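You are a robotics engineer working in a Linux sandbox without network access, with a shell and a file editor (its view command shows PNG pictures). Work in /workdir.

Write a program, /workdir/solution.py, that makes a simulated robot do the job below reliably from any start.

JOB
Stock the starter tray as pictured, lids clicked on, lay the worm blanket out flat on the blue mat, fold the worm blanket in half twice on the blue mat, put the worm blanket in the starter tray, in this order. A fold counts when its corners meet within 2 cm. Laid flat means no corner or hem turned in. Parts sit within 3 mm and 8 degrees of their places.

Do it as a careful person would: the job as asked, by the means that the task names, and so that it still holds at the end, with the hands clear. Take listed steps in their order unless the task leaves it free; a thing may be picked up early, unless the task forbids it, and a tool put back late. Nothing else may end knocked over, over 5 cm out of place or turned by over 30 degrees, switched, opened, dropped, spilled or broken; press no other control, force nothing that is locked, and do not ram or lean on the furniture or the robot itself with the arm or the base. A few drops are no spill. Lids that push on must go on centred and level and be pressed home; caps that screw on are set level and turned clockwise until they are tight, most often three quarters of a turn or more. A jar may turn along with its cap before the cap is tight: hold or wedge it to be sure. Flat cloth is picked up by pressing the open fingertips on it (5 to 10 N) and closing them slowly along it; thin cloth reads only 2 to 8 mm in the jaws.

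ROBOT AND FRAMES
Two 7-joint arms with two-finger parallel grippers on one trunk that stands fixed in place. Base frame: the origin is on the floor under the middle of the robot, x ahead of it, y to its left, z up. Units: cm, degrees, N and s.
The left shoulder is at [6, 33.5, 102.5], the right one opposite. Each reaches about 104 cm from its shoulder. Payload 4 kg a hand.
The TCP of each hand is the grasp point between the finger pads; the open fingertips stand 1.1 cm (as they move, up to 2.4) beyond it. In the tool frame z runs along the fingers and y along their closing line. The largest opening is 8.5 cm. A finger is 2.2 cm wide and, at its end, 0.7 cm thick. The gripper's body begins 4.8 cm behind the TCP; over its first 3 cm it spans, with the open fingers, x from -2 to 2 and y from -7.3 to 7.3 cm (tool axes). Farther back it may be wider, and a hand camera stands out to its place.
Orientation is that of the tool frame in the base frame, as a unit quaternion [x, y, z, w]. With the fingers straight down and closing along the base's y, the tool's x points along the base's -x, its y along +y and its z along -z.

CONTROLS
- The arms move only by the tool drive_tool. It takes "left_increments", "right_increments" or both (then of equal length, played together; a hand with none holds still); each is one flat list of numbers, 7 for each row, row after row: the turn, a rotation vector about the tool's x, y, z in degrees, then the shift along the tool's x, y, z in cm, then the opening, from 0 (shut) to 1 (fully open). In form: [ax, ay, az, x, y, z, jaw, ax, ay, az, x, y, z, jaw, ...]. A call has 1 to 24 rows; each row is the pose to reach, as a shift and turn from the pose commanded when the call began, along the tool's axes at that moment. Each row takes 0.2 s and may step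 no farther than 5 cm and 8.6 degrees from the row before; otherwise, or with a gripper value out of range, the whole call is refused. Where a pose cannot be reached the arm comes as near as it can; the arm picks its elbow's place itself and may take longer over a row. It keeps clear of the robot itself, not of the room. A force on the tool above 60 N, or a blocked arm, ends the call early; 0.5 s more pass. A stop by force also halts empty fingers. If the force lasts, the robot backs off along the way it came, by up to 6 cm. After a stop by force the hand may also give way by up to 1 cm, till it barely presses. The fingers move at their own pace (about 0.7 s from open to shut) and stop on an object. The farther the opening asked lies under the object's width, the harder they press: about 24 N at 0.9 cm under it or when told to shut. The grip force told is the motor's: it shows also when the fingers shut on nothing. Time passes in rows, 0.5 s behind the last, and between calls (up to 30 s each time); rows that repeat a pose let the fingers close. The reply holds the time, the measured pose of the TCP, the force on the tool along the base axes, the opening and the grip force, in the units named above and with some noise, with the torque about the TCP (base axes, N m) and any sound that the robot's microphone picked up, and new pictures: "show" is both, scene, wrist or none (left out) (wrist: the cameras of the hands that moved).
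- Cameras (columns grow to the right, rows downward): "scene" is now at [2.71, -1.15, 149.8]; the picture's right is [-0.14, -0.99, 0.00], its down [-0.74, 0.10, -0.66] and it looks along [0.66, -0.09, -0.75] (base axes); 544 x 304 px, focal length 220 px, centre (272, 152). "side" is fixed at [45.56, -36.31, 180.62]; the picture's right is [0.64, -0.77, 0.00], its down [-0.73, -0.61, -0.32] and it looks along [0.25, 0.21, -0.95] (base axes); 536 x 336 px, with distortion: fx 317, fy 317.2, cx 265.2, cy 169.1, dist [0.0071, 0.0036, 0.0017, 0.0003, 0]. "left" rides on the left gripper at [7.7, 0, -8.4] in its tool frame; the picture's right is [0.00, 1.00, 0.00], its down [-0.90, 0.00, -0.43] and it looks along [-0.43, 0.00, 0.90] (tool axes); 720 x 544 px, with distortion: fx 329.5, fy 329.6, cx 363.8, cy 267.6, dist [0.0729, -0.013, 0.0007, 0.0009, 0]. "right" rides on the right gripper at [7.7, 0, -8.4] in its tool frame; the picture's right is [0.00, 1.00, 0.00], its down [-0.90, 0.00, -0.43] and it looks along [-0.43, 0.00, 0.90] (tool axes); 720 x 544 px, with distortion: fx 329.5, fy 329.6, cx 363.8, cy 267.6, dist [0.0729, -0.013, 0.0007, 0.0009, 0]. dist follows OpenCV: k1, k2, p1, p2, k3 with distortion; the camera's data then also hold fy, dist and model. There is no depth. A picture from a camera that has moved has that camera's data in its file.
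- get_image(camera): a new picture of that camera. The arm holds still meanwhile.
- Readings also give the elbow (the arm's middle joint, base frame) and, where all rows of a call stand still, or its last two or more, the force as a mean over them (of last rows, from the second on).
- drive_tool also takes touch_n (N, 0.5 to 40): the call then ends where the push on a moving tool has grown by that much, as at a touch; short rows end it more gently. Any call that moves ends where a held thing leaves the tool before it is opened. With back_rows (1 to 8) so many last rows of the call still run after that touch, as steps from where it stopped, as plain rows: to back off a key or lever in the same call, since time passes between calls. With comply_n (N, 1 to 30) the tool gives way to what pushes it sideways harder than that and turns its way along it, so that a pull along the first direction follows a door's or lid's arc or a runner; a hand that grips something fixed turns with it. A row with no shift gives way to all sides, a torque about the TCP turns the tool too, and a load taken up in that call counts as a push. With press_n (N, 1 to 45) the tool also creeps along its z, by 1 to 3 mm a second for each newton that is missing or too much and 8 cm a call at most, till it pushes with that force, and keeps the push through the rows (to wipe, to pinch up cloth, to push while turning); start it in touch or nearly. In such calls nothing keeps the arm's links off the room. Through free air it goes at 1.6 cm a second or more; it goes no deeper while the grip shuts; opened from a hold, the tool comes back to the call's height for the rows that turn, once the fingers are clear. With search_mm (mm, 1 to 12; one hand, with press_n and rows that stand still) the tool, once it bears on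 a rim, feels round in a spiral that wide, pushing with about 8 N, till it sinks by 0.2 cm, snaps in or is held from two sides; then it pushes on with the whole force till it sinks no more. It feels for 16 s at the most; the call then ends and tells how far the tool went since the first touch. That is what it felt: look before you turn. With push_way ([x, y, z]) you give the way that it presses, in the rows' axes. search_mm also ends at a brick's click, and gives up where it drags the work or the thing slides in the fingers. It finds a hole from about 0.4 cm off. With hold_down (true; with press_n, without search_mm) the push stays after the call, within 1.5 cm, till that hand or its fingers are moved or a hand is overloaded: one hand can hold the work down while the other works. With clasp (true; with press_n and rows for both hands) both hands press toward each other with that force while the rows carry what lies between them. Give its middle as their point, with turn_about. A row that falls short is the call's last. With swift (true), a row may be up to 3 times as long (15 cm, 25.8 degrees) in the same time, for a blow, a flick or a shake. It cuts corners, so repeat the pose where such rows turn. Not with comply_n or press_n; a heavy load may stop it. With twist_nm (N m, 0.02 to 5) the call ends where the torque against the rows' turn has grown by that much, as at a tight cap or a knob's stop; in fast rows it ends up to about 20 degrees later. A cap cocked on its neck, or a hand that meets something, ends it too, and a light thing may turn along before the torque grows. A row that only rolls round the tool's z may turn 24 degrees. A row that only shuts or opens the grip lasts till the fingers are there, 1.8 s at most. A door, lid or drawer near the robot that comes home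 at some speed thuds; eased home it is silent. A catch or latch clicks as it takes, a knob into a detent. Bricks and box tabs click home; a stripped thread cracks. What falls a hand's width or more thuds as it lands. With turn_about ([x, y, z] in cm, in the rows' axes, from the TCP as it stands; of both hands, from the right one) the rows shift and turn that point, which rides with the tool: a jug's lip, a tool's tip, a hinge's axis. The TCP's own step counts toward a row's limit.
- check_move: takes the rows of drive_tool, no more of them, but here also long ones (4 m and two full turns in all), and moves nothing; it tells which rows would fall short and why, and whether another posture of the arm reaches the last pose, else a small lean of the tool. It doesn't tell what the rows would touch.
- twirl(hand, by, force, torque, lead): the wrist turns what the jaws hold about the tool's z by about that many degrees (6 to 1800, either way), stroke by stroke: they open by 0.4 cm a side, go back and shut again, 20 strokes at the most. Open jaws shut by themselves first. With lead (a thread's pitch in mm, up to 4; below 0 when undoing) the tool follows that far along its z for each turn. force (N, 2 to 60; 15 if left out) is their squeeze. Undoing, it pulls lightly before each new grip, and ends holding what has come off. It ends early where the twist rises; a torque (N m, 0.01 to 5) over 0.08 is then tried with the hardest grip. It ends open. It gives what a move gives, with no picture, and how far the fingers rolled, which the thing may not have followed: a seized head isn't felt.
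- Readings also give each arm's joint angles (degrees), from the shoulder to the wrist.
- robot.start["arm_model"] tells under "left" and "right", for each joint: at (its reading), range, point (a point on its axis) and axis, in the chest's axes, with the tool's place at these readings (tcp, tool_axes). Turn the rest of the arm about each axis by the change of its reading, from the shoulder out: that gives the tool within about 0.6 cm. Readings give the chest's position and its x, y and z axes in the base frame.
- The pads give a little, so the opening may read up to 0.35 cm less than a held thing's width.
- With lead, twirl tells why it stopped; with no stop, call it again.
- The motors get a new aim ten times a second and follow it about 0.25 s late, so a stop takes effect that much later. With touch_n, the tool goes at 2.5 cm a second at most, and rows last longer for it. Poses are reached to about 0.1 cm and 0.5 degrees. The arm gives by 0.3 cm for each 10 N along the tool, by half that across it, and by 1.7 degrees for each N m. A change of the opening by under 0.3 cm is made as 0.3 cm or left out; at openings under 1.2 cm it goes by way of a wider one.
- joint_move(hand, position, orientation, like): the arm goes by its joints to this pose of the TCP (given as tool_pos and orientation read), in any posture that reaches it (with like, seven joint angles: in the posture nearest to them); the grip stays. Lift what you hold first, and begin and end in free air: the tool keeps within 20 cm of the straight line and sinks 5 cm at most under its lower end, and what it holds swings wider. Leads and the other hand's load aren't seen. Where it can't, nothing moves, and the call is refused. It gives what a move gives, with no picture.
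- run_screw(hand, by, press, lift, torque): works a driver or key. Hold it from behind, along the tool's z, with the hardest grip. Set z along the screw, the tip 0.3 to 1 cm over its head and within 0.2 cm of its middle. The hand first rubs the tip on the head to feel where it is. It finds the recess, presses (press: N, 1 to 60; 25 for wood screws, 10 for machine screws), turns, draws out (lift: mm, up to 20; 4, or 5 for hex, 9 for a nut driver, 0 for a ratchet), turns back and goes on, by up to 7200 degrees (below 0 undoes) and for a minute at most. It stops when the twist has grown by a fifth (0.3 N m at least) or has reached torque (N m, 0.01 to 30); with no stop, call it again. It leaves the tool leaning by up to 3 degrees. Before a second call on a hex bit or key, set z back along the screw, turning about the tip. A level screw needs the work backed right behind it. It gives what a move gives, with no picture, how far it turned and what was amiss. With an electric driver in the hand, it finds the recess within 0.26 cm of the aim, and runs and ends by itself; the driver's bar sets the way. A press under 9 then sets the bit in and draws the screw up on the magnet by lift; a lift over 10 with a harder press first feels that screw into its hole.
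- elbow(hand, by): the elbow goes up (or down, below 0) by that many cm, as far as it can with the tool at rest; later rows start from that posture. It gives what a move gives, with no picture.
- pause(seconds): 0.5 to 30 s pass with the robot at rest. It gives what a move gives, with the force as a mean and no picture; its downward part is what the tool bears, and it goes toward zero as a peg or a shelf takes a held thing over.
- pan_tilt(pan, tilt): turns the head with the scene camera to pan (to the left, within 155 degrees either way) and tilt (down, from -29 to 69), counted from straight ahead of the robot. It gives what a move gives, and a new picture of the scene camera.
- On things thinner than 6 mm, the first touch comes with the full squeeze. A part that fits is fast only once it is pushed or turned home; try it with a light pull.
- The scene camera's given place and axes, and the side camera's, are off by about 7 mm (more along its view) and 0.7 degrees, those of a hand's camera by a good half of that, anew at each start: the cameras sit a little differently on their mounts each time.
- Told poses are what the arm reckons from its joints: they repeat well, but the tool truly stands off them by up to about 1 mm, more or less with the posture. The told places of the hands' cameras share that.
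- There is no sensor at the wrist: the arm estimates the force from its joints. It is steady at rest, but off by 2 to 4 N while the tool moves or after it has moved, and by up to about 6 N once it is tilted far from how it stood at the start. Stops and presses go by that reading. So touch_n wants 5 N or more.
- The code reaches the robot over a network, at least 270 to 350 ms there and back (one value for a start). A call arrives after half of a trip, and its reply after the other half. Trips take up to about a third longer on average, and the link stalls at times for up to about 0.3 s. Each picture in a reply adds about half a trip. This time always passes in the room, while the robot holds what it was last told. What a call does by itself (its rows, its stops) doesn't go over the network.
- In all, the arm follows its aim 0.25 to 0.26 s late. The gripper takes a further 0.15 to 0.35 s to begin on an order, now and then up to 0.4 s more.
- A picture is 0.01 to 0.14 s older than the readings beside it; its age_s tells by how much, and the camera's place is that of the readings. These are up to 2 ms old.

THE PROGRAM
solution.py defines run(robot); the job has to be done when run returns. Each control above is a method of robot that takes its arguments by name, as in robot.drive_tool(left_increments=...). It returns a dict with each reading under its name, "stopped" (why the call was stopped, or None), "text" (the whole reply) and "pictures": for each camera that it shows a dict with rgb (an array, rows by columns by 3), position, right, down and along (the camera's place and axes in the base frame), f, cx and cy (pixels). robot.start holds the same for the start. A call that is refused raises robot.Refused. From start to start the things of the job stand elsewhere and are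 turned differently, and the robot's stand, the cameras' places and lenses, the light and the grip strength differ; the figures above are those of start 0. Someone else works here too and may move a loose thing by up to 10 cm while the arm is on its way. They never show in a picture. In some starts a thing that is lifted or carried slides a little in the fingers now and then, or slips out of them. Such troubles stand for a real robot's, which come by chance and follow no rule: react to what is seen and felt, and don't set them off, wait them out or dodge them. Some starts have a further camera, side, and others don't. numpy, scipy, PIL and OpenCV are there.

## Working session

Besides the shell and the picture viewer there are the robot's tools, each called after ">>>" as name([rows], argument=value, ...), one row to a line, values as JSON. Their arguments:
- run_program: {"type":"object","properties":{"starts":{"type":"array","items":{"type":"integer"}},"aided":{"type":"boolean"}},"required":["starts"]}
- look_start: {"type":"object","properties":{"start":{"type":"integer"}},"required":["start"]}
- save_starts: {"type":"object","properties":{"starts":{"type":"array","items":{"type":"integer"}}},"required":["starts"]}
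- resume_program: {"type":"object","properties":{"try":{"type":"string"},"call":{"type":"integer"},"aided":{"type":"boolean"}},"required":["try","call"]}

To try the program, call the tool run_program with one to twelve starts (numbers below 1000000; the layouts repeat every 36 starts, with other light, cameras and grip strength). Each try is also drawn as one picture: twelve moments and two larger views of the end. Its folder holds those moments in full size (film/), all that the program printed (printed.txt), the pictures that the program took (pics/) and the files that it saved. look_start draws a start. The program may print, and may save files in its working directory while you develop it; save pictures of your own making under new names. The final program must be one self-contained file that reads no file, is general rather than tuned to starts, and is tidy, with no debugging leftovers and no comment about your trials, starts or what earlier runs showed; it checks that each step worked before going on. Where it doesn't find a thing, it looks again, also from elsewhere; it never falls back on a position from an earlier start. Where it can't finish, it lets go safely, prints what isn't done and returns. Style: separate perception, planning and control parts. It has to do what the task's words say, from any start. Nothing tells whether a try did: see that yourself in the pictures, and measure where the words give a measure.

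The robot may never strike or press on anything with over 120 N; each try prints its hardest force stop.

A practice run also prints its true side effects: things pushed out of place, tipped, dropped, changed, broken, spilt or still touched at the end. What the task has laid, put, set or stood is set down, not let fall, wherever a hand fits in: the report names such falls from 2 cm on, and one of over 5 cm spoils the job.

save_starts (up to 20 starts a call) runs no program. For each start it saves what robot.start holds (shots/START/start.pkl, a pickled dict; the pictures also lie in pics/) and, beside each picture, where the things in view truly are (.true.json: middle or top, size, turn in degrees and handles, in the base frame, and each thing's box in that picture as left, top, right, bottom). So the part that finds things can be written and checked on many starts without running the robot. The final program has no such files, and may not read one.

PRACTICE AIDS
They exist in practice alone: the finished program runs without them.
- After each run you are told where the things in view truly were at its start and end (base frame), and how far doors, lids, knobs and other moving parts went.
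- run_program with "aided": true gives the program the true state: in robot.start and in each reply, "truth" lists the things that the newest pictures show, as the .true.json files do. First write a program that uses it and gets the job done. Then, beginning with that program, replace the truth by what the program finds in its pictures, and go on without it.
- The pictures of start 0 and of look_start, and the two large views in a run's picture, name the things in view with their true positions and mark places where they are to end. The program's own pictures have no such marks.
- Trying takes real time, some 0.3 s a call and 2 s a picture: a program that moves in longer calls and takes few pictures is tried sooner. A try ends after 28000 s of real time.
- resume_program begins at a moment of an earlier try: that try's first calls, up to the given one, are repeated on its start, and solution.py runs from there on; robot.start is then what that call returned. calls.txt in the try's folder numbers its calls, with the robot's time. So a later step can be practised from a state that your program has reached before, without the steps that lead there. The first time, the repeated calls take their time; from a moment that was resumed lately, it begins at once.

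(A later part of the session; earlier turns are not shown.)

```bash
cd /workdir && wc -l src/*.py && cat src/00_head.py src/45_plan_cloth.py
```

```text
    72 src/00_head.py
    86 src/10_camera.py
   204 src/20_parts.py
   125 src/25_fallen.py
   374 src/30_cloth.py
   148 src/40_plan.py
   319 src/45_plan_cloth.py
   131 src/50_control.py
   298 src/60_stock.py
   419 src/70_blanket.py
    18 src/90_run.py
  2194 total
"""Stock the starter tray, then lay out, fold twice and pack the worm blanket.

Parts of this file: geometry, perception (pictures in, places out), planning (places in,
poses out), control (poses in, robot calls out) and the job's steps.
Units are cm, degrees and N; places are in the robot's base frame.
"""
from dataclasses import dataclass, replace
from itertools import combinations, permutations, product

import cv2
import numpy as np
from scipy.ndimage import binary_erosion, binary_fill_holes, distance_transform_edt, map_coordinates
from scipy.optimize import least_squares
from scipy.spatial import ConvexHull
from scipy.spatial.transform import Rotation

# ======================================================================== geometry

UP = np.array([0.0, 0.0, 1.0])
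HANDS = ("left", "right")
SIDE = {"left": 1, "right": -1}
OTHER = {"left": "right", "right": "left"}


def unit(v):
    v = np.asarray(v, float)
    return v / np.maximum(np.linalg.norm(v, axis=-1, keepdims=True), 1e-9)


def dist(a, b):
    return np.linalg.norm(np.asarray(a, float) - np.asarray(b, float), axis=-1)


def heading(v):
    return np.degrees(np.arctan2(v[1], v[0]))


def way(angle):
    return np.array([np.cos(np.radians(angle)), np.sin(np.radians(angle))])


def wrap(angle, period=360):
    return (angle + period / 2) % period - period / 2


def square(v):
    """v turned a quarter to the left."""
    return np.array([-v[1], v[0]])


def cross2(a, b):
    return a[..., 0] * b[..., 1] - a[..., 1] * b[..., 0]


def xyz(p, z):
    """The point, or the points, p at height z."""
    p = np.asarray(p, float)
    return np.concatenate([p[..., :2], np.full(p.shape[:-1] + (1,), z, float)], axis=-1)


def turn(axis, angle):
    return Rotation.from_rotvec(np.radians(angle) * unit(axis)).as_matrix()


def ramp(x, low, high):
    """0 at low, 1 at high, linear in between."""
    return np.clip((x - low) / (high - low), 0, 1)


def grid(xs, ys):
    return np.stack(np.meshgrid(xs, ys, indexing="ij"), axis=-1)

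# ======================================================================== planning: the blanket

TOE = np.array([-1.1, 0, TIP])      # the edge of the leaning fingertips that touches first, in tool axes
LEAN = 20                           # of the fingers, wherever the reach allows it
FLAT_AHEAD = -2.2                   # of the flat blanket's middle from the mat's
PRESS = 9                           # of the fingertips on the blanket
CAUGHT = 0.08                       # jaws that read more than this hold something
FIRM = (0.18, np.inf)               # what they read with a whole ridge of the blanket in them


def toe_axes(hand, toe, yaw, pitch, roll=0, level=True):
    """The tool axes nearest to yaw, pitch and roll that keep the toe in easy reach, and how far off they are.

    Roll points the fingers away from the robot. A level hand turns rather than rolls, so that both
    fingertips meet the mat; any other rolls rather than turns, so that what it holds is not twisted.
    """
    outward = wrap(radial(hand, toe) - yaw)
    give, tips = grid(np.arange(70), np.arange(66 - pitch)).reshape(-1, 2).T
    turns, rolls = max(abs(outward) - 100, 0) + give * level, give * (not level)
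    angles = np.stack([yaw + np.sign(outward) * turns, np.sign(outward) * (roll + rolls), -pitch - tips], axis=-1)
    axes = Rotation.from_euler("ZXY", angles, degrees=True).as_matrix() * [1, -1, -1]
    beyond = dist(toe - axes @ (TOE + WRIST_BACK * UP), SHOULDER[hand]) - EASY_REACH
    strain = np.sqrt(turns ** 2 + rolls ** 2 + 1.5 * tips ** 2) + 50 * np.maximum(beyond, 0)
    return axes[strain.argmin()], strain.min()


def toe_pose(hand, toe, yaw, pitch=LEAN, jaw=None, roll=0, level=True):
    """A hand that leans the other way is raised, so that the fingertips' front edge is at the toe's height."""
    axes = toe_axes(hand, toe, yaw, pitch, roll, level)[0]
    return toe - axes @ [TOE[0], 0, tip_length(jaw or 0)] + max(2 * TOE[0] * axes[2, 0], 0) * UP, axes, jaw


@dataclass
class Pinch:
    """The open fingertips are pressed on the blanket and closed, so that it rises between them."""
    hand: str
    kind: str               # what lies at place: "tip", "edge", "corner" or "middle" of the blanket
    place: np.ndarray
    inward: np.ndarray
    depth: float            # of the toe, from place along inward
    yaw: float
    pitch: float
    opening: float
    shift: float = -0.15    # of the hand along inward while the fingers close
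    roll: float = 0.0
    aside: float = 0.0      # of the toe, to the left of inward
    force: float = PRESS
    catch: tuple = (CAUGHT, np.inf)     # the thinnest and the thickest that will do

    @property
    def toe(self):
        return self.place + self.depth * self.inward + self.aside * square(self.inward)

    def pose(self, z):
        return toe_pose(self.hand, xyz(self.toe, z), self.yaw, self.pitch, self.opening, self.roll)


@dataclass
class Site:
    """Where the fingers may go down."""
    mat: Mat
    obstacles: list
    misses: list            # places where a pinch has failed

    def cost(self, pinch):
        """How awkward a pinch is; infinite where it would come near other things."""
        ahead, left = self.mat.local(pinch.toe)
        if abs(ahead + 1.2) > self.mat.half[0] or left > self.mat.half[1] + 0.5:
            return np.inf
        if clearance(*pinch.pose(self.mat.z), self.obstacles) < 0.2:
            return np.inf
        strain = toe_axes(pinch.hand, xyz(pinch.toe, self.mat.z), pinch.yaw, pinch.pitch)[1]
        return (strain / 25) ** 2 + 8 * sum(dist(pinch.place, place) < 2.5 for place in self.misses)

    def best(self, options):
        """Of (pinch, cost of its own) options the best pinch, or None, and its whole cost."""
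        costs = [self.cost(pinch) + cost for pinch, cost in options]
        return (options[np.argmin(costs)][0], min(costs)) if np.isfinite(costs).any() else (None, np.inf)


def corner_pinches(hand, corner, clean=False):
    """The two ways to take a corner: facing into it, and out of it.

    At a clean corner the fingers stand beside the edges and push them up. Elsewhere they stand on the
    blanket, which takes only the top layer.
    """
    yaw, where = heading(corner.inward), (hand, "tip", corner.place, corner.inward)
    if clean:
        return [Pinch(*where, -0.2, yaw, -15, 4.4), Pinch(*where, 1.9, yaw + 180, LEAN, 4.4)]
    return [Pinch(*where, 2.8, yaw, LEAN, 4.6), Pinch(*where, 3.2, yaw + 180, LEAN, 4.6)]


def middle_pinches(hand, outline, site, cost):
    """Options for taking the top layer alone, with the cost of each place. Each miss brings another force."""
    misses = len(site.misses)
    force, catch = (4.5, 2.5, 6.5)[misses % 3], (CAUGHT, 0.32 + 0.15 * max(misses - 3, 0))
    return [(Pinch(hand, "middle", place, way(yaw), 0, yaw, LEAN, 3.2, force=force, catch=catch), cost(place))
            for place in outline.inside() for yaw in [radial(hand, place)]]


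def plan_first_pinch(outline, site, by_end):
    """An end of a heap is most likely a corner. Layers that cling together part best from inside."""
    ends = [(pinch, 3 * rank + (hand != HANDS[rank])) for rank, end in enumerate(outline.ends())
            for hand in HANDS for pinch in corner_pinches(hand, end)]
    middles = middle_pinches("right", outline, site,
                             lambda place: 2 * abs(outline.depth(place) - 4.5) + (7 if by_end else -30))
    return site.best(ends + middles)[0]


def plan_unfolding_pinch(hand, sheet, site):
    """The folded blanket has a corner of its own on top at the far left."""
    inside = sheet.corners[0].place + 6 * sheet.corners[0].inward
    return site.best(middle_pinches(hand, sheet.outline, site, lambda place: dist(place, inside)
                                    + 5 * max(3.2 - sheet.outline.depth(place), 0)))[0]


def plan_tail_pinch(hand, tail, site):
    return site.best([(pinch, 0) for pinch in corner_pinches(hand, tail)])[0]


def plan_hems(hems, outline, site, last_body):
    """Ways to take these hems, the most promising first, each as (pinches, body).

    body is 1 if the blanket lies on the robot's side of the hem, else -1. A hem that hung free when
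    the blanket was last spread is the cleaner one.
    """
    plans = []
    for a, b, doubt in hems:
        left, right = sorted((a, b), key=lambda corner: -corner.place @ way(80))
        body = int(np.sign(cross2(left.place - right.place, outline.centre - right.place)))
        best = {hand: site.best([(pinch, min(corner.flaw, 8) / 2)
                                 for pinch in corner_pinches(hand, corner, corner.flaw < 5)])
                for hand, corner in zip(HANDS, (left, right))}
        cost = sum(cost for _, cost in best.values()) + doubt + max(LONG - dist(a.place, b.place), 0) / 2
        if abs(wrap(heading(left.place - right.place) - 80)) < 65 and cost < 45:
            plans.append((cost + 7 * (body == last_body), {hand: best[hand][0] for hand in HANDS}, body))
    return [plan[1:] for plan in sorted(plans, key=lambda plan: plan[0])]


@dataclass
class Stroke:
    """The shut fingertips are pressed on the blanket and moved; its top layer goes with them."""
    place: np.ndarray
    shift: np.ndarray


def plan_wipe(sheet, mat, last_pair):
    """The far or the near pair of corners, and strokes that draw it out a little beyond its place on the mat."""
    ahead = way((mat.angle + sheet.angle) / 2)
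    middle = mat.at(FLAT_AHEAD, mat.local(sheet.outline.centre)[1] / 2)
    signs = np.array([(1, 1), (-1, 1), (-1, -1), (1, -1)])
    axes = np.array([ahead, square(ahead)])
    needs = np.array([SHORT / 2 + 0.9, LONG / 2 + 0.8]) - (sheet.places - middle) @ axes.T * signs
    pair = max({(0, 3), (1, 2)} - {last_pair}, key=lambda pair: needs[pair, :].sum())
    shifts = np.clip(needs, (0.6, 0), (5, 7)) * signs @ axes
    return pair, {hand: Stroke(sheet.places[k] + 2.2 * sheet.corners[k].inward, shifts[k])
                  for hand, k in zip(HANDS, pair)}


def plan_unrolling(outline, place, dent, over):
    """A stroke for a dent in the outline: what is turned over is pushed out, what is turned under rolled out."""
    width, inward = min(np.linalg.norm(dent), 5), unit(dent)
    inside = unit(inward + unit(outline.centre - place))
    if over:
        return Stroke(place + (width + 0.9) * inside, -(1.5 * width + 1.3) * inward)
    return Stroke(place + (width + 1.4) * inside, (2 * width + 1.2) * inward)


def plan_dressing(sheet):
    """By how much the corners of the first fold miss each other at the worst, and the stroke that mends it.

    An upper layer that falls short shows its hem. Either way the sheet is too long from the crease.
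    """
    outline, lengths, out = sheet.outline, sheet.lengths(), -sheet.outward[2]
    spread = max(lengths[0] - HALVED[0], 0)
    sides = {0: 3, 1: 1}        # beside each open corner
    insets = {k: outline.setback(sheet.frame[k], -out, -sheet.outward[side]) for k, side in sides.items()}
    options = []
    for k, side in sides.items():
        corner, aside, excess = sheet.frame[k], sheet.outward[side], 2 * (lengths[side] - HALVED[1])
        short = min(outline.setback(corner, -aside, -out), max(excess, 0) + 0.8)
        inset = min(insets[k] if any(insets.values()) or spread < 1.2 or k == 0 else spread, spread + 0.5)
        pull = short * out + inset * aside
        options.append((np.linalg.norm(pull),
                        Stroke(corner - (short + 1.1) * out - (inset + 1.1) * aside, pull + 0.1 * unit(pull))))
        long = excess * (short < 0.3)
        options.append((long - 0.3, Stroke(corner - (lengths[side] - 3) * out - 2.5 * aside, -min(long, 2.5) * out)))
    return max(options, key=lambda option: option[0])


def plan_first_fold(sheet):
    """Pinches at the middles of the long hems. The half that is laid under takes up a little more."""
    ahead = unit(sheet.far - sheet.near)
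    far, near = (place + 0.35 * square(ahead) for place in (sheet.far, sheet.near))
    return {"left": Pinch("left", "edge", far, -ahead, 2.0, heading(ahead), 28, 4.0, catch=FIRM),
            "right": Pinch("right", "edge", near, ahead, 1.3, heading(ahead), 22, 4.0, catch=FIRM)}


def plan_second_fold(sheet):
    """Pinches at the middles of the open hems, on the left, and of the first crease.

    At the hems the fingers lean back, and their front edge comes down on the upper layer.
    """
    across = unit(sheet.left - sheet.right)
    left, right = (place - 0.25 * square(across) for place in (sheet.left, sheet.right))
    return {"left": Pinch("left", "edge", left, -across, 1.3, heading(-across), 24, 4.2, force=12, catch=FIRM) if PLAIN else
            Pinch("left", "edge", left, -across, -0.65, heading(-across), -12, 3.8, catch=FIRM),
            "right": Pinch("right", "edge", right, across, 1.3, heading(across), 28, 3.8, catch=FIRM)}


PLAIN = False


def plan_packet_pinches(sheet):
    """Pinches across the second crease at its two ends; the finger that stands on the packet stays put."""
    across = unit(sheet.frame[1] - sheet.frame[2])
    return {hand: Pinch(hand, "corner", corner, -square(across), 0.5, heading(-SIDE[hand] * across), 26, 3.6,
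                        shift=1.5, roll=roll, aside=-SIDE[hand] * inset, catch=(0.25, np.inf))
            for hand, corner, roll, inset in zip(HANDS, sheet.frame[1:3], (9, 14), (0.9, 1.4))}


def plan_strip(hand, mat, height):
    """Poses that hang the blanket from one hand, and paths that draw its lowest point out under the other."""
    def pose(left, up, yaw, pitch):
        return toe_pose(hand, xyz(mat.at(-9.5, SIDE[hand] * left - 4), mat.z + up), -SIDE[hand] * yaw, pitch)

    watching = xyz(mat.at(-16, -SIDE[hand] * 14 - 4), mat.z + 30), hand_axes(0, 15), FULL_OPEN
    return [pose(-18, height + 19, 50, 40)], {
        hand: [pose(-16, height + 12, 50, 40), pose(3, height + 4, 70, 32), pose(22.5, height, 85, 25)],
        OTHER[hand]: [(None, None, None)] * 2 + [watching]}


@dataclass
class Bar:
    """The two toes with the blanket between them. The angle is that of the way from the right toe to the left."""
    middle: np.ndarray
    angle: float
    span: float

    @classmethod
    def between(cls, toes):
        across = (toes["left"] - toes["right"])[:2]
        return cls((toes["left"] + toes["right"]) / 2, heading(across), np.linalg.norm(across))

    def toe(self, hand):
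        return self.middle + xyz(SIDE[hand] * self.span / 2 * way(self.angle), 0)

    def toward(self, other, share):
        return Bar(self.middle + share * (other.middle - self.middle),
                   self.angle + share * wrap(other.angle - self.angle), self.span + share * (other.span - self.span))


def bar_paths(bars, yaws, pitches):
    """Poses that take both toes from the first bar through the others; the yaws count from the bar's angle."""
    steps = [a.toward(b, share) for a, b in zip(bars, bars[1:])
             for count in [int(max(dist(a.toe(hand), b.toe(hand)) for hand in HANDS) // 12) + 1]
             for share in np.arange(1, count + 1) / count]
    return {hand: [toe_pose(hand, bar.toe(hand), bar.angle + yaws[hand], pitch, level=False) for bar in steps]
            for hand, pitch in zip(HANDS, pitches)}


@dataclass
class Laying:
    """The blanket is lifted till it hangs free, then lowered while the hands draw it out."""
    lifting: list           # bars
    end: Bar                # on the surface, under the last place of the toes
    back: np.ndarray        # the way that the blanket trails
    course: tuple           # (way still to go, height) of the toes
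    step: float
    pitches: tuple = (LEAN, LEAN)

    @property
    def lowering(self):
        return [replace(self.end, middle=self.end.middle + xyz(ahead * self.back, up)) for ahead, up in self.course]


def plan_doubling(mat, held):
    """From the diagonal: lay the blanket down doubled, with the other two corners ahead."""
    return Laying([], Bar(xyz(mat.at(-15, -3.5), mat.z), mat.angle + 90, held.span), way(mat.angle),
                  ((25, 27), (25, 22), (5, 5), (0, 1.5)), 2.4)


def plan_spreading(mat, held, body, pitches):
    """From a long hem: lay the blanket out."""
    def bar(ahead, up):
        return Bar(xyz(mat.at(FLAT_AHEAD + ahead, 0), mat.z + up), mat.angle + 90, held.span)

    run = 30.5 if body > 0 else 29.0
    return Laying([bar(0, SHORT + 2.4)], bar(body * (SHORT / 2 - 0.2), 0), -body * way(mat.angle),
                  ((run, SHORT + 2.4), (run, SHORT - 1.5), (4, 3.5), (0.5, 0.7), (0, 0.6)), 2.4, pitches)


def plan_first_laying(mat, held):
    """From the middle line: lay the two halves down together, the crease on the right."""
    top = Bar(xyz(held.middle, mat.z + 18.8), held.angle, held.span + 0.2)
    return Laying([top], Bar(xyz(mat.at(-2.7, -12), mat.z), mat.angle, top.span), way(mat.angle + 90),
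                  ((21.3, 18.8), (21.3, 17.2), (15.3, 14.1), (3, 2.2), (0, 0.9)), 1.8)


def plan_second_laying(mat, held):
    """From the middle line of the folded blanket: lay it down with the new crease toward the robot."""
    top = Bar(xyz(held.middle, mat.z + 13.9), held.angle, held.span + 0.2)
    end = Bar(xyz(mat.at(-11.5, mat.local(held.middle)[1]), mat.z), mat.angle + 90, top.span)
    return Laying([top], end, way(mat.angle),
                  ((20.4, 13.9), (20.4, 12.3), (17.4, 10.9), (8.4, 8.9), (2.5, 2.2), (0, 0.9)), 1.5, (28, 28))


def plan_packing(rings, held):
    """Carry the packet over the tray's wall and lay it down in the middle of the big bay."""
    middle, along, inward = tray_frame(rings)
    floor = min(ring[2] for ring in rings.values())

    def bar(place, up):
        return Bar(xyz(place, floor + up), heading(inward), held.span + 0.2)

    lifting = [bar(held.middle[:2] + 4 * along, 16), bar(middle + 32 * inward - 4 * along, 16)]
    return Laying(lifting, bar(middle + 16.5 * inward - 5.8 * along, 0), along,
                  ((13.7, 16), (13.7, 12.1), (10.7, 10.7), (6.7, 8.7), (2.5, 2.2), (0, 1.0)), 1.5, (28, 18))
```

```bash
cd /workdir && cat src/70_blanket.py src/90_run.py
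```

```text
# ======================================================================== the job: the blanket

HOVER = 4.0             # height of the toes for a close look


class ClothHands:
    """Looking at the blanket, taking it and laying it down."""

    MAT_AREA = (45, 100, -25, 45)
    SURVEYS = {"left": (((63, 11, 109), 0, 15), ((56, 11, 116), 0, 25)),
               "right": (((62, 3, 106), 20, 20), ((56, 0, 114), 20, 28))}

    def __init__(self, arms, stocker):
        self.arms = arms
        self.stocker = stocker
        self.mat = None
        self.misses = []

    @property
    def finder(self):
        return BlanketFinder(self.mat, self.stocker.rings)

    @property
    def site(self):
        stocker = self.stocker
        return Site(self.mat, posts(stocker.rings, stocker.table) + stocker.seated_parts(), self.misses)

    def view_from(self, hand, tcp, yaw, pitch):
        self.arms.go(hand, tcp, hand_axes(yaw, pitch), FULL_OPEN)
        return self.arms.look(hand)

    def find_mat(self):
        """Find the mat with the right camera, and by its border the seat of the left one."""
        views = {}
        for hand in reversed(HANDS):
            self.arms.rest(OTHER[hand])
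            views[hand] = [self.view_from(hand, *spot) for spot in self.SURVEYS[hand]]
        for view in views["right"] + views["left"]:
            mat = find_mat(view, self.stocker.table + MAT_THICK, self.MAT_AREA)
            seated = mat and seat_on_mat(mat, views["right"], views["left"])
            if seated:
                self.mat, self.arms.mount["left"] = seated
                return
        raise Trouble("the blue mat was not found")

    def survey(self):
        """The outline on the mat, or None."""
        self.arms.rest("right")
        for spot in self.SURVEYS["left"]:
            outline = self.finder.outline(self.view_from("left", *spot))
            if outline:
                return outline
        return None

    def survey_bay(self):
        """The outline in the tray, or None. The hand stays before the tray, so as not to shade it."""
        self.arms.rest("left")
        middle, along, inward = tray_frame(self.stocker.rings)
        before = xyz(middle + 16 * inward - 16 * along, self.mat.z + 26)
        return self.finder.packet(self.view_from("right", before, 0, 33))

    def approach(self, pinches):
        return {hand: [pinch.pose(self.mat.z + up) for up in (14, HOVER)] for hand, pinch in pinches.items()}

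    def aim(self, pinches):
        """Hover over the places and correct each by a close look."""
        arms = self.arms
        arms.move(self.approach(pinches))
        for hand, pinch in pinches.items():
            if dist(arms.tcp(hand), pinch.pose(self.mat.z + HOVER)[0]) > 2:
                self.missed(pinch, "a place on the blanket is out of reach")
            if pinch.kind != "middle":
                sideways = [np.sign(pinch.aside) * square(pinch.inward)] * (pinch.kind == "corner")
                find = {"tip": self.finder.tip, "edge": self.finder.edge, "corner": self.finder.corner}[pinch.kind]
                place = find(arms.look(hand, close=True), pinch.place, pinch.inward, *sideways)
                if place is None:
                    self.missed(pinch, "the blanket is not where it was seen")
                pinch.place = place

    def missed(self, pinch, why):
        self.misses.append(pinch.place)
        raise Trouble(why)

    def touch_down(self, pinches):
        self.arms.move({hand: [pinch.pose(self.mat.z + up) for up in (2.5, 0.7)] for hand, pinch in pinches.items()},
                       step=1.2, touch_n=10)
        self.arms.press_down(pinches, max(pinch.force for pinch in pinches.values()), 8)

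    def close_on(self, pinches):
        """Close the fingers, which stand on the blanket, and lift it a little."""
        shifts = {hand: pinch.shift * pinch.inward for hand, pinch in pinches.items()}
        force = max(pinch.force for pinch in pinches.values())
        attempt(lambda: self.arms.slide(shifts, force, jaw=0, least_rows=8, hold=3), 2)
        self.arms.rise(pinches, 0.9, hold=3)
        for hand, pinch in pinches.items():
            if not pinch.catch[0] < self.arms.width(hand) < pinch.catch[1]:
                self.unpinch(pinches)
                self.missed(pinch, "the fingers did not catch the blanket as they should")
        self.misses.clear()

    def take(self, pinches):
        self.aim(pinches)
        self.touch_down(pinches)
        self.close_on(pinches)

    def holds(self, hand):
        return self.arms.jaw[hand] < 1 and self.arms.width(hand) > CAUGHT

    def check_held(self, hands):
        if not all(self.holds(hand) for hand in hands):
            raise Trouble("the blanket slipped out of the fingers")

    def let_go(self, hands, away=(0, 0)):
        self.arms.shift({hand: xyz(away, 0.6) for hand in hands}, jaw=3.4, least_rows=5, hold=1)
        self.arms.rise(hands, 11, step=2.5)

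    def unpinch(self, hands):
        """Open the fingers while they press on the blanket, which draws out the ridge between them."""
        self.arms.press_down(hands, PRESS - 1, 7)
        self.arms.press_down(hands, PRESS - 2, 8, jaw=4.6)
        self.arms.rise(hands, 11, step=2.5)

    def stroke(self, strokes):
        arms = self.arms
        arms.rest(*(hand for hand in HANDS if hand not in strokes))
        arms.move({hand: [toe_pose(hand, xyz(stroke.place, self.mat.z + up), radial(hand, stroke.place), 15, 0)
                          for up in (13, 3.2, 1.5)] for hand, stroke in strokes.items()}, hold=1)
        arms.press_down(strokes, PRESS - 1, 8)
        arms.slide({hand: stroke.shift for hand, stroke in strokes.items()}, PRESS - 2, step=0.45, hold=1)
        arms.move({hand: [(arms.tcp(hand) + up * UP, None, None) for up in (1.5, 11)] for hand in strokes}, step=3)

    def nearer_hand(self, place):
        return "left" if self.mat.local(place)[1] > -4 else "right"

    def held_bar(self):
        return Bar.between({hand: self.arms.toe(hand) for hand in HANDS})

    def held_yaws(self):
        return {hand: self.arms.yaw(hand) - self.held_bar().angle for hand in HANDS}

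    def tauten(self, middle, longest, pitches=(LEAN, LEAN)):
        """Lift the blanket to middle and move the hands apart till it is taut between them."""
        held, yaws = self.held_bar(), self.held_yaws()
        slack = Bar(middle, self.mat.angle + 90, min(held.span, longest - 3))
        self.arms.move(bar_paths([held, slack], yaws, pitches), step=3, hold=2)
        apart = {hand: xyz(SIDE[hand] * way(slack.angle), 0) for hand in HANDS}
        if self.arms.shift({hand: (longest - slack.span) / 2 * apart[hand] for hand in HANDS}, step=0.35, touch_n=6):
            self.arms.shift({hand: -0.3 * apart[hand] for hand in HANDS})
        self.check_held(HANDS)

    def lay(self, laying):
        yaws = self.held_yaws()
        lifting = [self.held_bar()] + laying.lifting + laying.lowering[:1]
        self.arms.move(bar_paths(lifting, yaws, laying.pitches), step=1.35 * laying.step, hold=4)
        self.check_held(HANDS)
        self.arms.move(bar_paths(laying.lowering, yaws, laying.pitches), step=laying.step)

    def bring_low(self, hands):
        """Bring what hangs in these hands down over the mat, each hand on its own side."""
        arms, z = self.arms, self.mat.z
        places = {hand: self.mat.at(-8, 10 * SIDE[hand] - 1) for hand in hands}
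        high = max(z + 10, *(arms.toe(hand)[2] for hand in hands))
        arms.move({hand: [toe_pose(hand, xyz(place, up), -SIDE[hand] * 45, 25) for up in (high, z + 2.5)]
                   for hand, place in places.items()}, step=3.5)

    def back_off(self):
        """After trouble: lay down what still hangs in the fingers, and take the hands away."""
        arms = self.arms
        for hand in HANDS:
            if not self.holds(hand) or arms.toe(hand)[2] < self.mat.z + 4:
                arms.grip([hand], max(arms.jaw[hand], 3.8), least_rows=3)
        holding = [hand for hand in HANDS if self.holds(hand)]
        for hand in HANDS:
            if hand not in holding:
                arms.go(hand, xyz(arms.tcp(hand), max(arms.tcp(hand)[2], self.mat.z + 15)), step=3)
                arms.rest(hand)
        if holding:
            self.bring_low(holding)
            self.let_go(holding)
            arms.rest(*holding)


class Folder(ClothHands):
    """Lays the blanket out, folds it and packs it."""

    STEPS = ("laying the blanket out flat", "the first fold", "the second fold", "putting the blanket in the tray")

    def __init__(self, arms, stocker):
        super().__init__(arms, stocker)
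        self.done = 0           # steps that hold so far
        self.openings = 0       # in all
        self.clings = False     # the layers have not come apart of late
        self.doubled = False    # the blanket lies as an opening has left it
        self.spreads = 0        # since the last opening
        self.effort = 0         # smoothing strokes since then
        self.body = 0           # as the blanket was last spread
        self.strokes = 0        # since then
        self.unrollings = 0     # among them
        self.wipes = []         # the present series, as (pair of corners, cover before)
        self.sheet = None       # as last seen

    # ---- laying out

    def show_tail(self, hand):
        """Let the blanket hang from one hand and trail over the mat.

        Returns its lowest point, and about how far that is from the fingers along the cloth.
        """
        arms, free = self.arms, OTHER[hand]
        for height in (28, 14):
            arms.rest(free)
            lifting, drawing = plan_strip(hand, self.mat, height)
            arms.move({hand: [(arms.tcp(hand) + 12 * UP, None, None)] + lifting}, step=4, hold=2)
            self.check_held([hand])
            arms.move(drawing, step=2.5)
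            strip = self.finder.outline(arms.look(free))
            if strip:
                tail = strip.outermost(self.mat.angle + 90 * SIDE[free])
                trail = SIDE[hand] * (arms.toe(hand)[1] - tail.place[1])
                if trail > 14:
                    return tail, height + trail - 7
        raise Trouble("the blanket's lowest point was not found")

    def take_tail(self, hand):
        """Take the lowest point of what hangs from the other hand. Returns how far the two holds are apart."""
        for _ in range(2):
            tail, length = self.show_tail(OTHER[hand])
            pinch = plan_tail_pinch(hand, tail, self.site)
            if pinch is None:
                break
            try:
                self.take({hand: pinch})
                return length
            except Trouble:
                self.let_go([hand])
        raise Trouble("the blanket's lowest point could not be taken")

    def take_diagonal(self, hand):
        """Pass the blanket from hand to hand by its lowest point, till it is taut between opposite corners."""
        for needed in (39.3, 39.3, 38.5, 37):
            if self.take_tail(OTHER[hand]) > needed - 2:
                self.tauten(xyz(self.mat.at(-6, -3), self.mat.z + 22), 40.5)
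                if self.held_bar().span > needed:
                    return
            self.bring_low(HANDS)
            self.let_go([hand])
            hand = OTHER[hand]
        raise Trouble("two opposite corners were not found")

    def open_up(self, pinch):
        """Hang the blanket by its diagonal and lay it down doubled, which shows the other two corners."""
        if pinch is None:
            raise Trouble("the blanket lies where the fingers cannot take it")
        self.arms.rest(OTHER[pinch.hand])
        self.take({pinch.hand: pinch})
        self.openings += 1
        self.clings, self.doubled, self.spreads, self.effort, self.body = True, False, 0, 0, 0
        self.take_diagonal(pinch.hand)
        self.lay(plan_doubling(self.mat, self.held_bar()))
        self.let_go(HANDS)
        self.clings, self.doubled = False, True

    def spread(self, pinches, body):
        """Lift the blanket by a long hem and lay it out."""
        self.spreads += 1
        self.take(pinches)
        self.doubled, self.body, self.strokes, self.unrollings, self.wipes = False, body, 0, 0, []
        pitches = [pinches[hand].pitch for hand in HANDS]
        self.tauten(xyz(self.mat.at(-2, -1), self.mat.z + 18), LONG - 1.5, pitches)
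        self.lay(plan_spreading(self.mat, self.held_bar(), body, pitches))
        self.unpinch(HANDS)

    def smooth(self, sheet, tolerance):
        """Wipe the slack out of the blanket while that helps; then mend what is turned in."""
        cover, true = sheet.outline.cover, sheet.slack(FLAT) < tolerance
        place, dent = sheet.notch(sheet.lines if true else sheet.whole_lines())
        stalled = len(self.wipes) > 1 and cover < min(self.wipes[-1][1] + 0.025, 0.99)
        self.strokes, self.effort = self.strokes + 1, self.effort + 1
        if self.wipes and (true or stalled) and np.linalg.norm(dent) > 0.8 * tolerance:
            over = self.unrollings % 2 == 0 and sheet.outline.shadowed(place)
            self.wipes, self.unrollings = [], self.unrollings + 1
            strokes = {self.nearer_hand(place): plan_unrolling(sheet.outline, place, dent, over)}
        else:
            pair, strokes = plan_wipe(sheet, self.mat, self.wipes[-1][0] if self.wipes else None)
            self.wipes.append((pair, cover))
        self.stroke(strokes)

    def worth_smoothing(self, outline, misfit):
        """Strokes do for all but large faults, though a second spreading from a whole hem is quicker."""
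        if self.strokes:
            return self.strokes < 13 and misfit < 12
        return misfit < (3.5 if self.spreads < 2 and outline.has_whole_hem() else 7.5)

    def on_mat(self, sheet):
        return abs(sheet.angle) < 15 and self.mat.margin(sheet.places).min() > 0

    def choose_hem(self, outline):
        """The best way to take a long hem that the arms can reach, or None."""
        hems = outline.outer_hems() if outline.cover > np.interp(self.spreads, (1, 4, 6), (0.6, 0.8, 0.97)) else []
        if self.doubled and self.spreads < 2 and not hems:
            hems = outline.upper_hems()
        plans = plan_hems(hems, outline, self.site, self.body)[:3]
        return next((plan for plan in plans if self.arms.can_move(self.approach(plan[0]))), None)

    def lay_flat(self):
        """Open the blanket up, spread it and smooth it, each as often as it takes."""
        while self.openings < 12:
            outline = self.survey()
            if outline is None:
                self.open_up(self.pinch_in_tray())
                continue
            sheet, tolerance = Sheet(outline), np.interp(self.effort, (6, 24), (0.75, 1.4))
            self.sheet, misfit = sheet, sheet.misfit(FLAT)
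            if misfit < tolerance and outline.cover > 1 - 0.03 * tolerance and self.on_mat(sheet):
                return
            if self.body and self.worth_smoothing(outline, misfit):
                self.smooth(sheet, tolerance)
                continue
            hem = self.choose_hem(outline) if self.spreads < 8 else None
            if hem:
                self.spread(*hem)
            elif min(sheet.misfit(HALVED), sheet.misfit(QUARTERED)) < 3.5 and not self.doubled:
                self.open_up(plan_unfolding_pinch("left", sheet, self.site))
            else:
                self.open_up(plan_first_pinch(outline, self.site, not self.clings and self.openings % 3 < 2))
        raise Trouble("the blanket would not lie flat")

    def pinch_in_tray(self):
        outline = self.survey_bay()
        if outline is None:
            raise Trouble("the blanket was not found")
        return plan_unfolding_pinch("right", Sheet(outline), self.site)

    # ---- folding and packing

    def expect(self, outline, size, slack):
        """The blanket as the steps so far should have left it; otherwise they have to be done again."""
        if outline is None or Sheet(outline).misfit(size) > slack:
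            self.begin_anew("the blanket does not lie as it should")
        return Sheet(outline)

    def begin_anew(self, why):
        self.done, self.clings = 0, True
        raise Trouble(why)

    def dressed_half(self):
        """Draw the upper layer of the first fold onto the lower one till their corners meet. Returns the sheet."""
        for enough in (2.1, 1.9, 2.1, 2.4, 2.7):
            sheet = self.expect(self.survey(), HALVED, 4)
            gap, stroke = plan_dressing(sheet)
            if gap + sheet.misfit(HALVED) < enough:
                return self.expect(sheet.outline, HALVED, 1.6)
            self.stroke({self.nearer_hand(stroke.place): stroke})
        self.begin_anew("the corners of the first fold would not meet")

    def fold_across(self):
        """Lift the blanket by its middle line, so that the halves hang together, and lay it down."""
        try:
            self.arms.go("left", xyz(self.mat.at(0.5, 4.5), self.mat.z + 28), hand_axes(0, 28))
            self.take(plan_first_fold(self.sheet))
            laying = plan_first_laying(self.mat, self.held_bar())
            self.lay(laying)
        except Trouble as trouble:
            self.strokes, self.wipes = 0, []
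            self.begin_anew(trouble)
        self.let_go(HANDS, -1.2 * laying.back)

    def take_both_hems(self, pinch):
        """Draw the upper hem back, rock the fingertips onto the lower layer and pinch that; it bears the upper."""
        arms, hand = self.arms, pinch.hand
        self.aim({hand: pinch})
        self.touch_down({hand: pinch})
        if pinch.depth < 0:
            self.bare_lower_hem(pinch)
        self.close_on({hand: pinch})
        arms.rise([hand], 1.3, hold=1)
        if self.finder.breadth(arms.look(hand, close=True), pinch.place, pinch.inward) > SHORT - 0.5:
            arms.rise([hand], -1.8)
            self.unpinch([hand])
            raise Trouble("the lower layer was not caught")

    def bare_lower_hem(self, pinch):
        arms, hand = self.arms, pinch.hand
        arms.slide({hand: 1.7 * pinch.inward}, PRESS - 2, step=0.35)
        lower = self.finder.edge(arms.look(hand, close=True), pinch.place + pinch.inward, pinch.inward)
        footing = 1.0 if lower is None else (arms.toe(hand)[:2] - lower) @ pinch.inward
        if footing < 0.6:
            arms.slide({hand: min(0.9 - footing, 1.4) * pinch.inward}, PRESS - 2, step=0.35)
        toe = arms.toe(hand) + 2 * TOE[0] * -arms.axes(hand)[2, 0] * UP
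        arms.move({hand: [toe_pose(hand, toe, pinch.yaw, pitch) for pitch in (0, 12, 24)]}, least_rows=3,
                  press_n=PRESS, push_way=(arms.axes(hand).T @ -UP).tolist())

    def fold_again(self):
        """The same for the folded blanket, the other way across."""
        pinches = plan_second_fold(self.dressed_half())
        self.take_both_hems(pinches["left"])
        self.take({"right": pinches["right"]})
        laying = plan_second_laying(self.mat, self.held_bar())
        self.lay(laying)
        self.let_go(HANDS, -1.2 * laying.back)

    def pack(self):
        self.arms.rest("left")
        self.stocker.follow_tray()
        self.take(plan_packet_pinches(self.expect(self.survey(), QUARTERED, 1.65)))
        laying = plan_packing(self.stocker.rings, self.held_bar())
        self.lay(laying)
        self.let_go(HANDS, -0.8 * laying.back)
        self.expect(self.survey_bay(), QUARTERED, 2.0)

    def work(self):
        def remaining_steps():
            for step in (self.lay_flat, self.fold_across, self.fold_again, self.pack)[self.done:]:
                step()
                self.done += 1

        attempt(self.find_mat, 2)
        attempt(remaining_steps, 24, lambda: attempt(self.back_off, 3))

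# ======================================================================== the whole job


def run(robot):
    arms = Arms(robot)
    stocker = Stocker(arms)
    folder = Folder(arms, stocker)
    try:
        for hand in HANDS:
            arms.unwind(hand)
        stocker.stock()
        folder.work()
        arms.rest(*HANDS)
    except Trouble:
        missing = [f"the {colour} {shape.name}" for colour in KIT for shape in KIT[colour][stocker.filled[colour]:]]
        print("not done:", ", ".join(missing + list(Folder.STEPS[folder.done:])))
    else:
        print("done")
```

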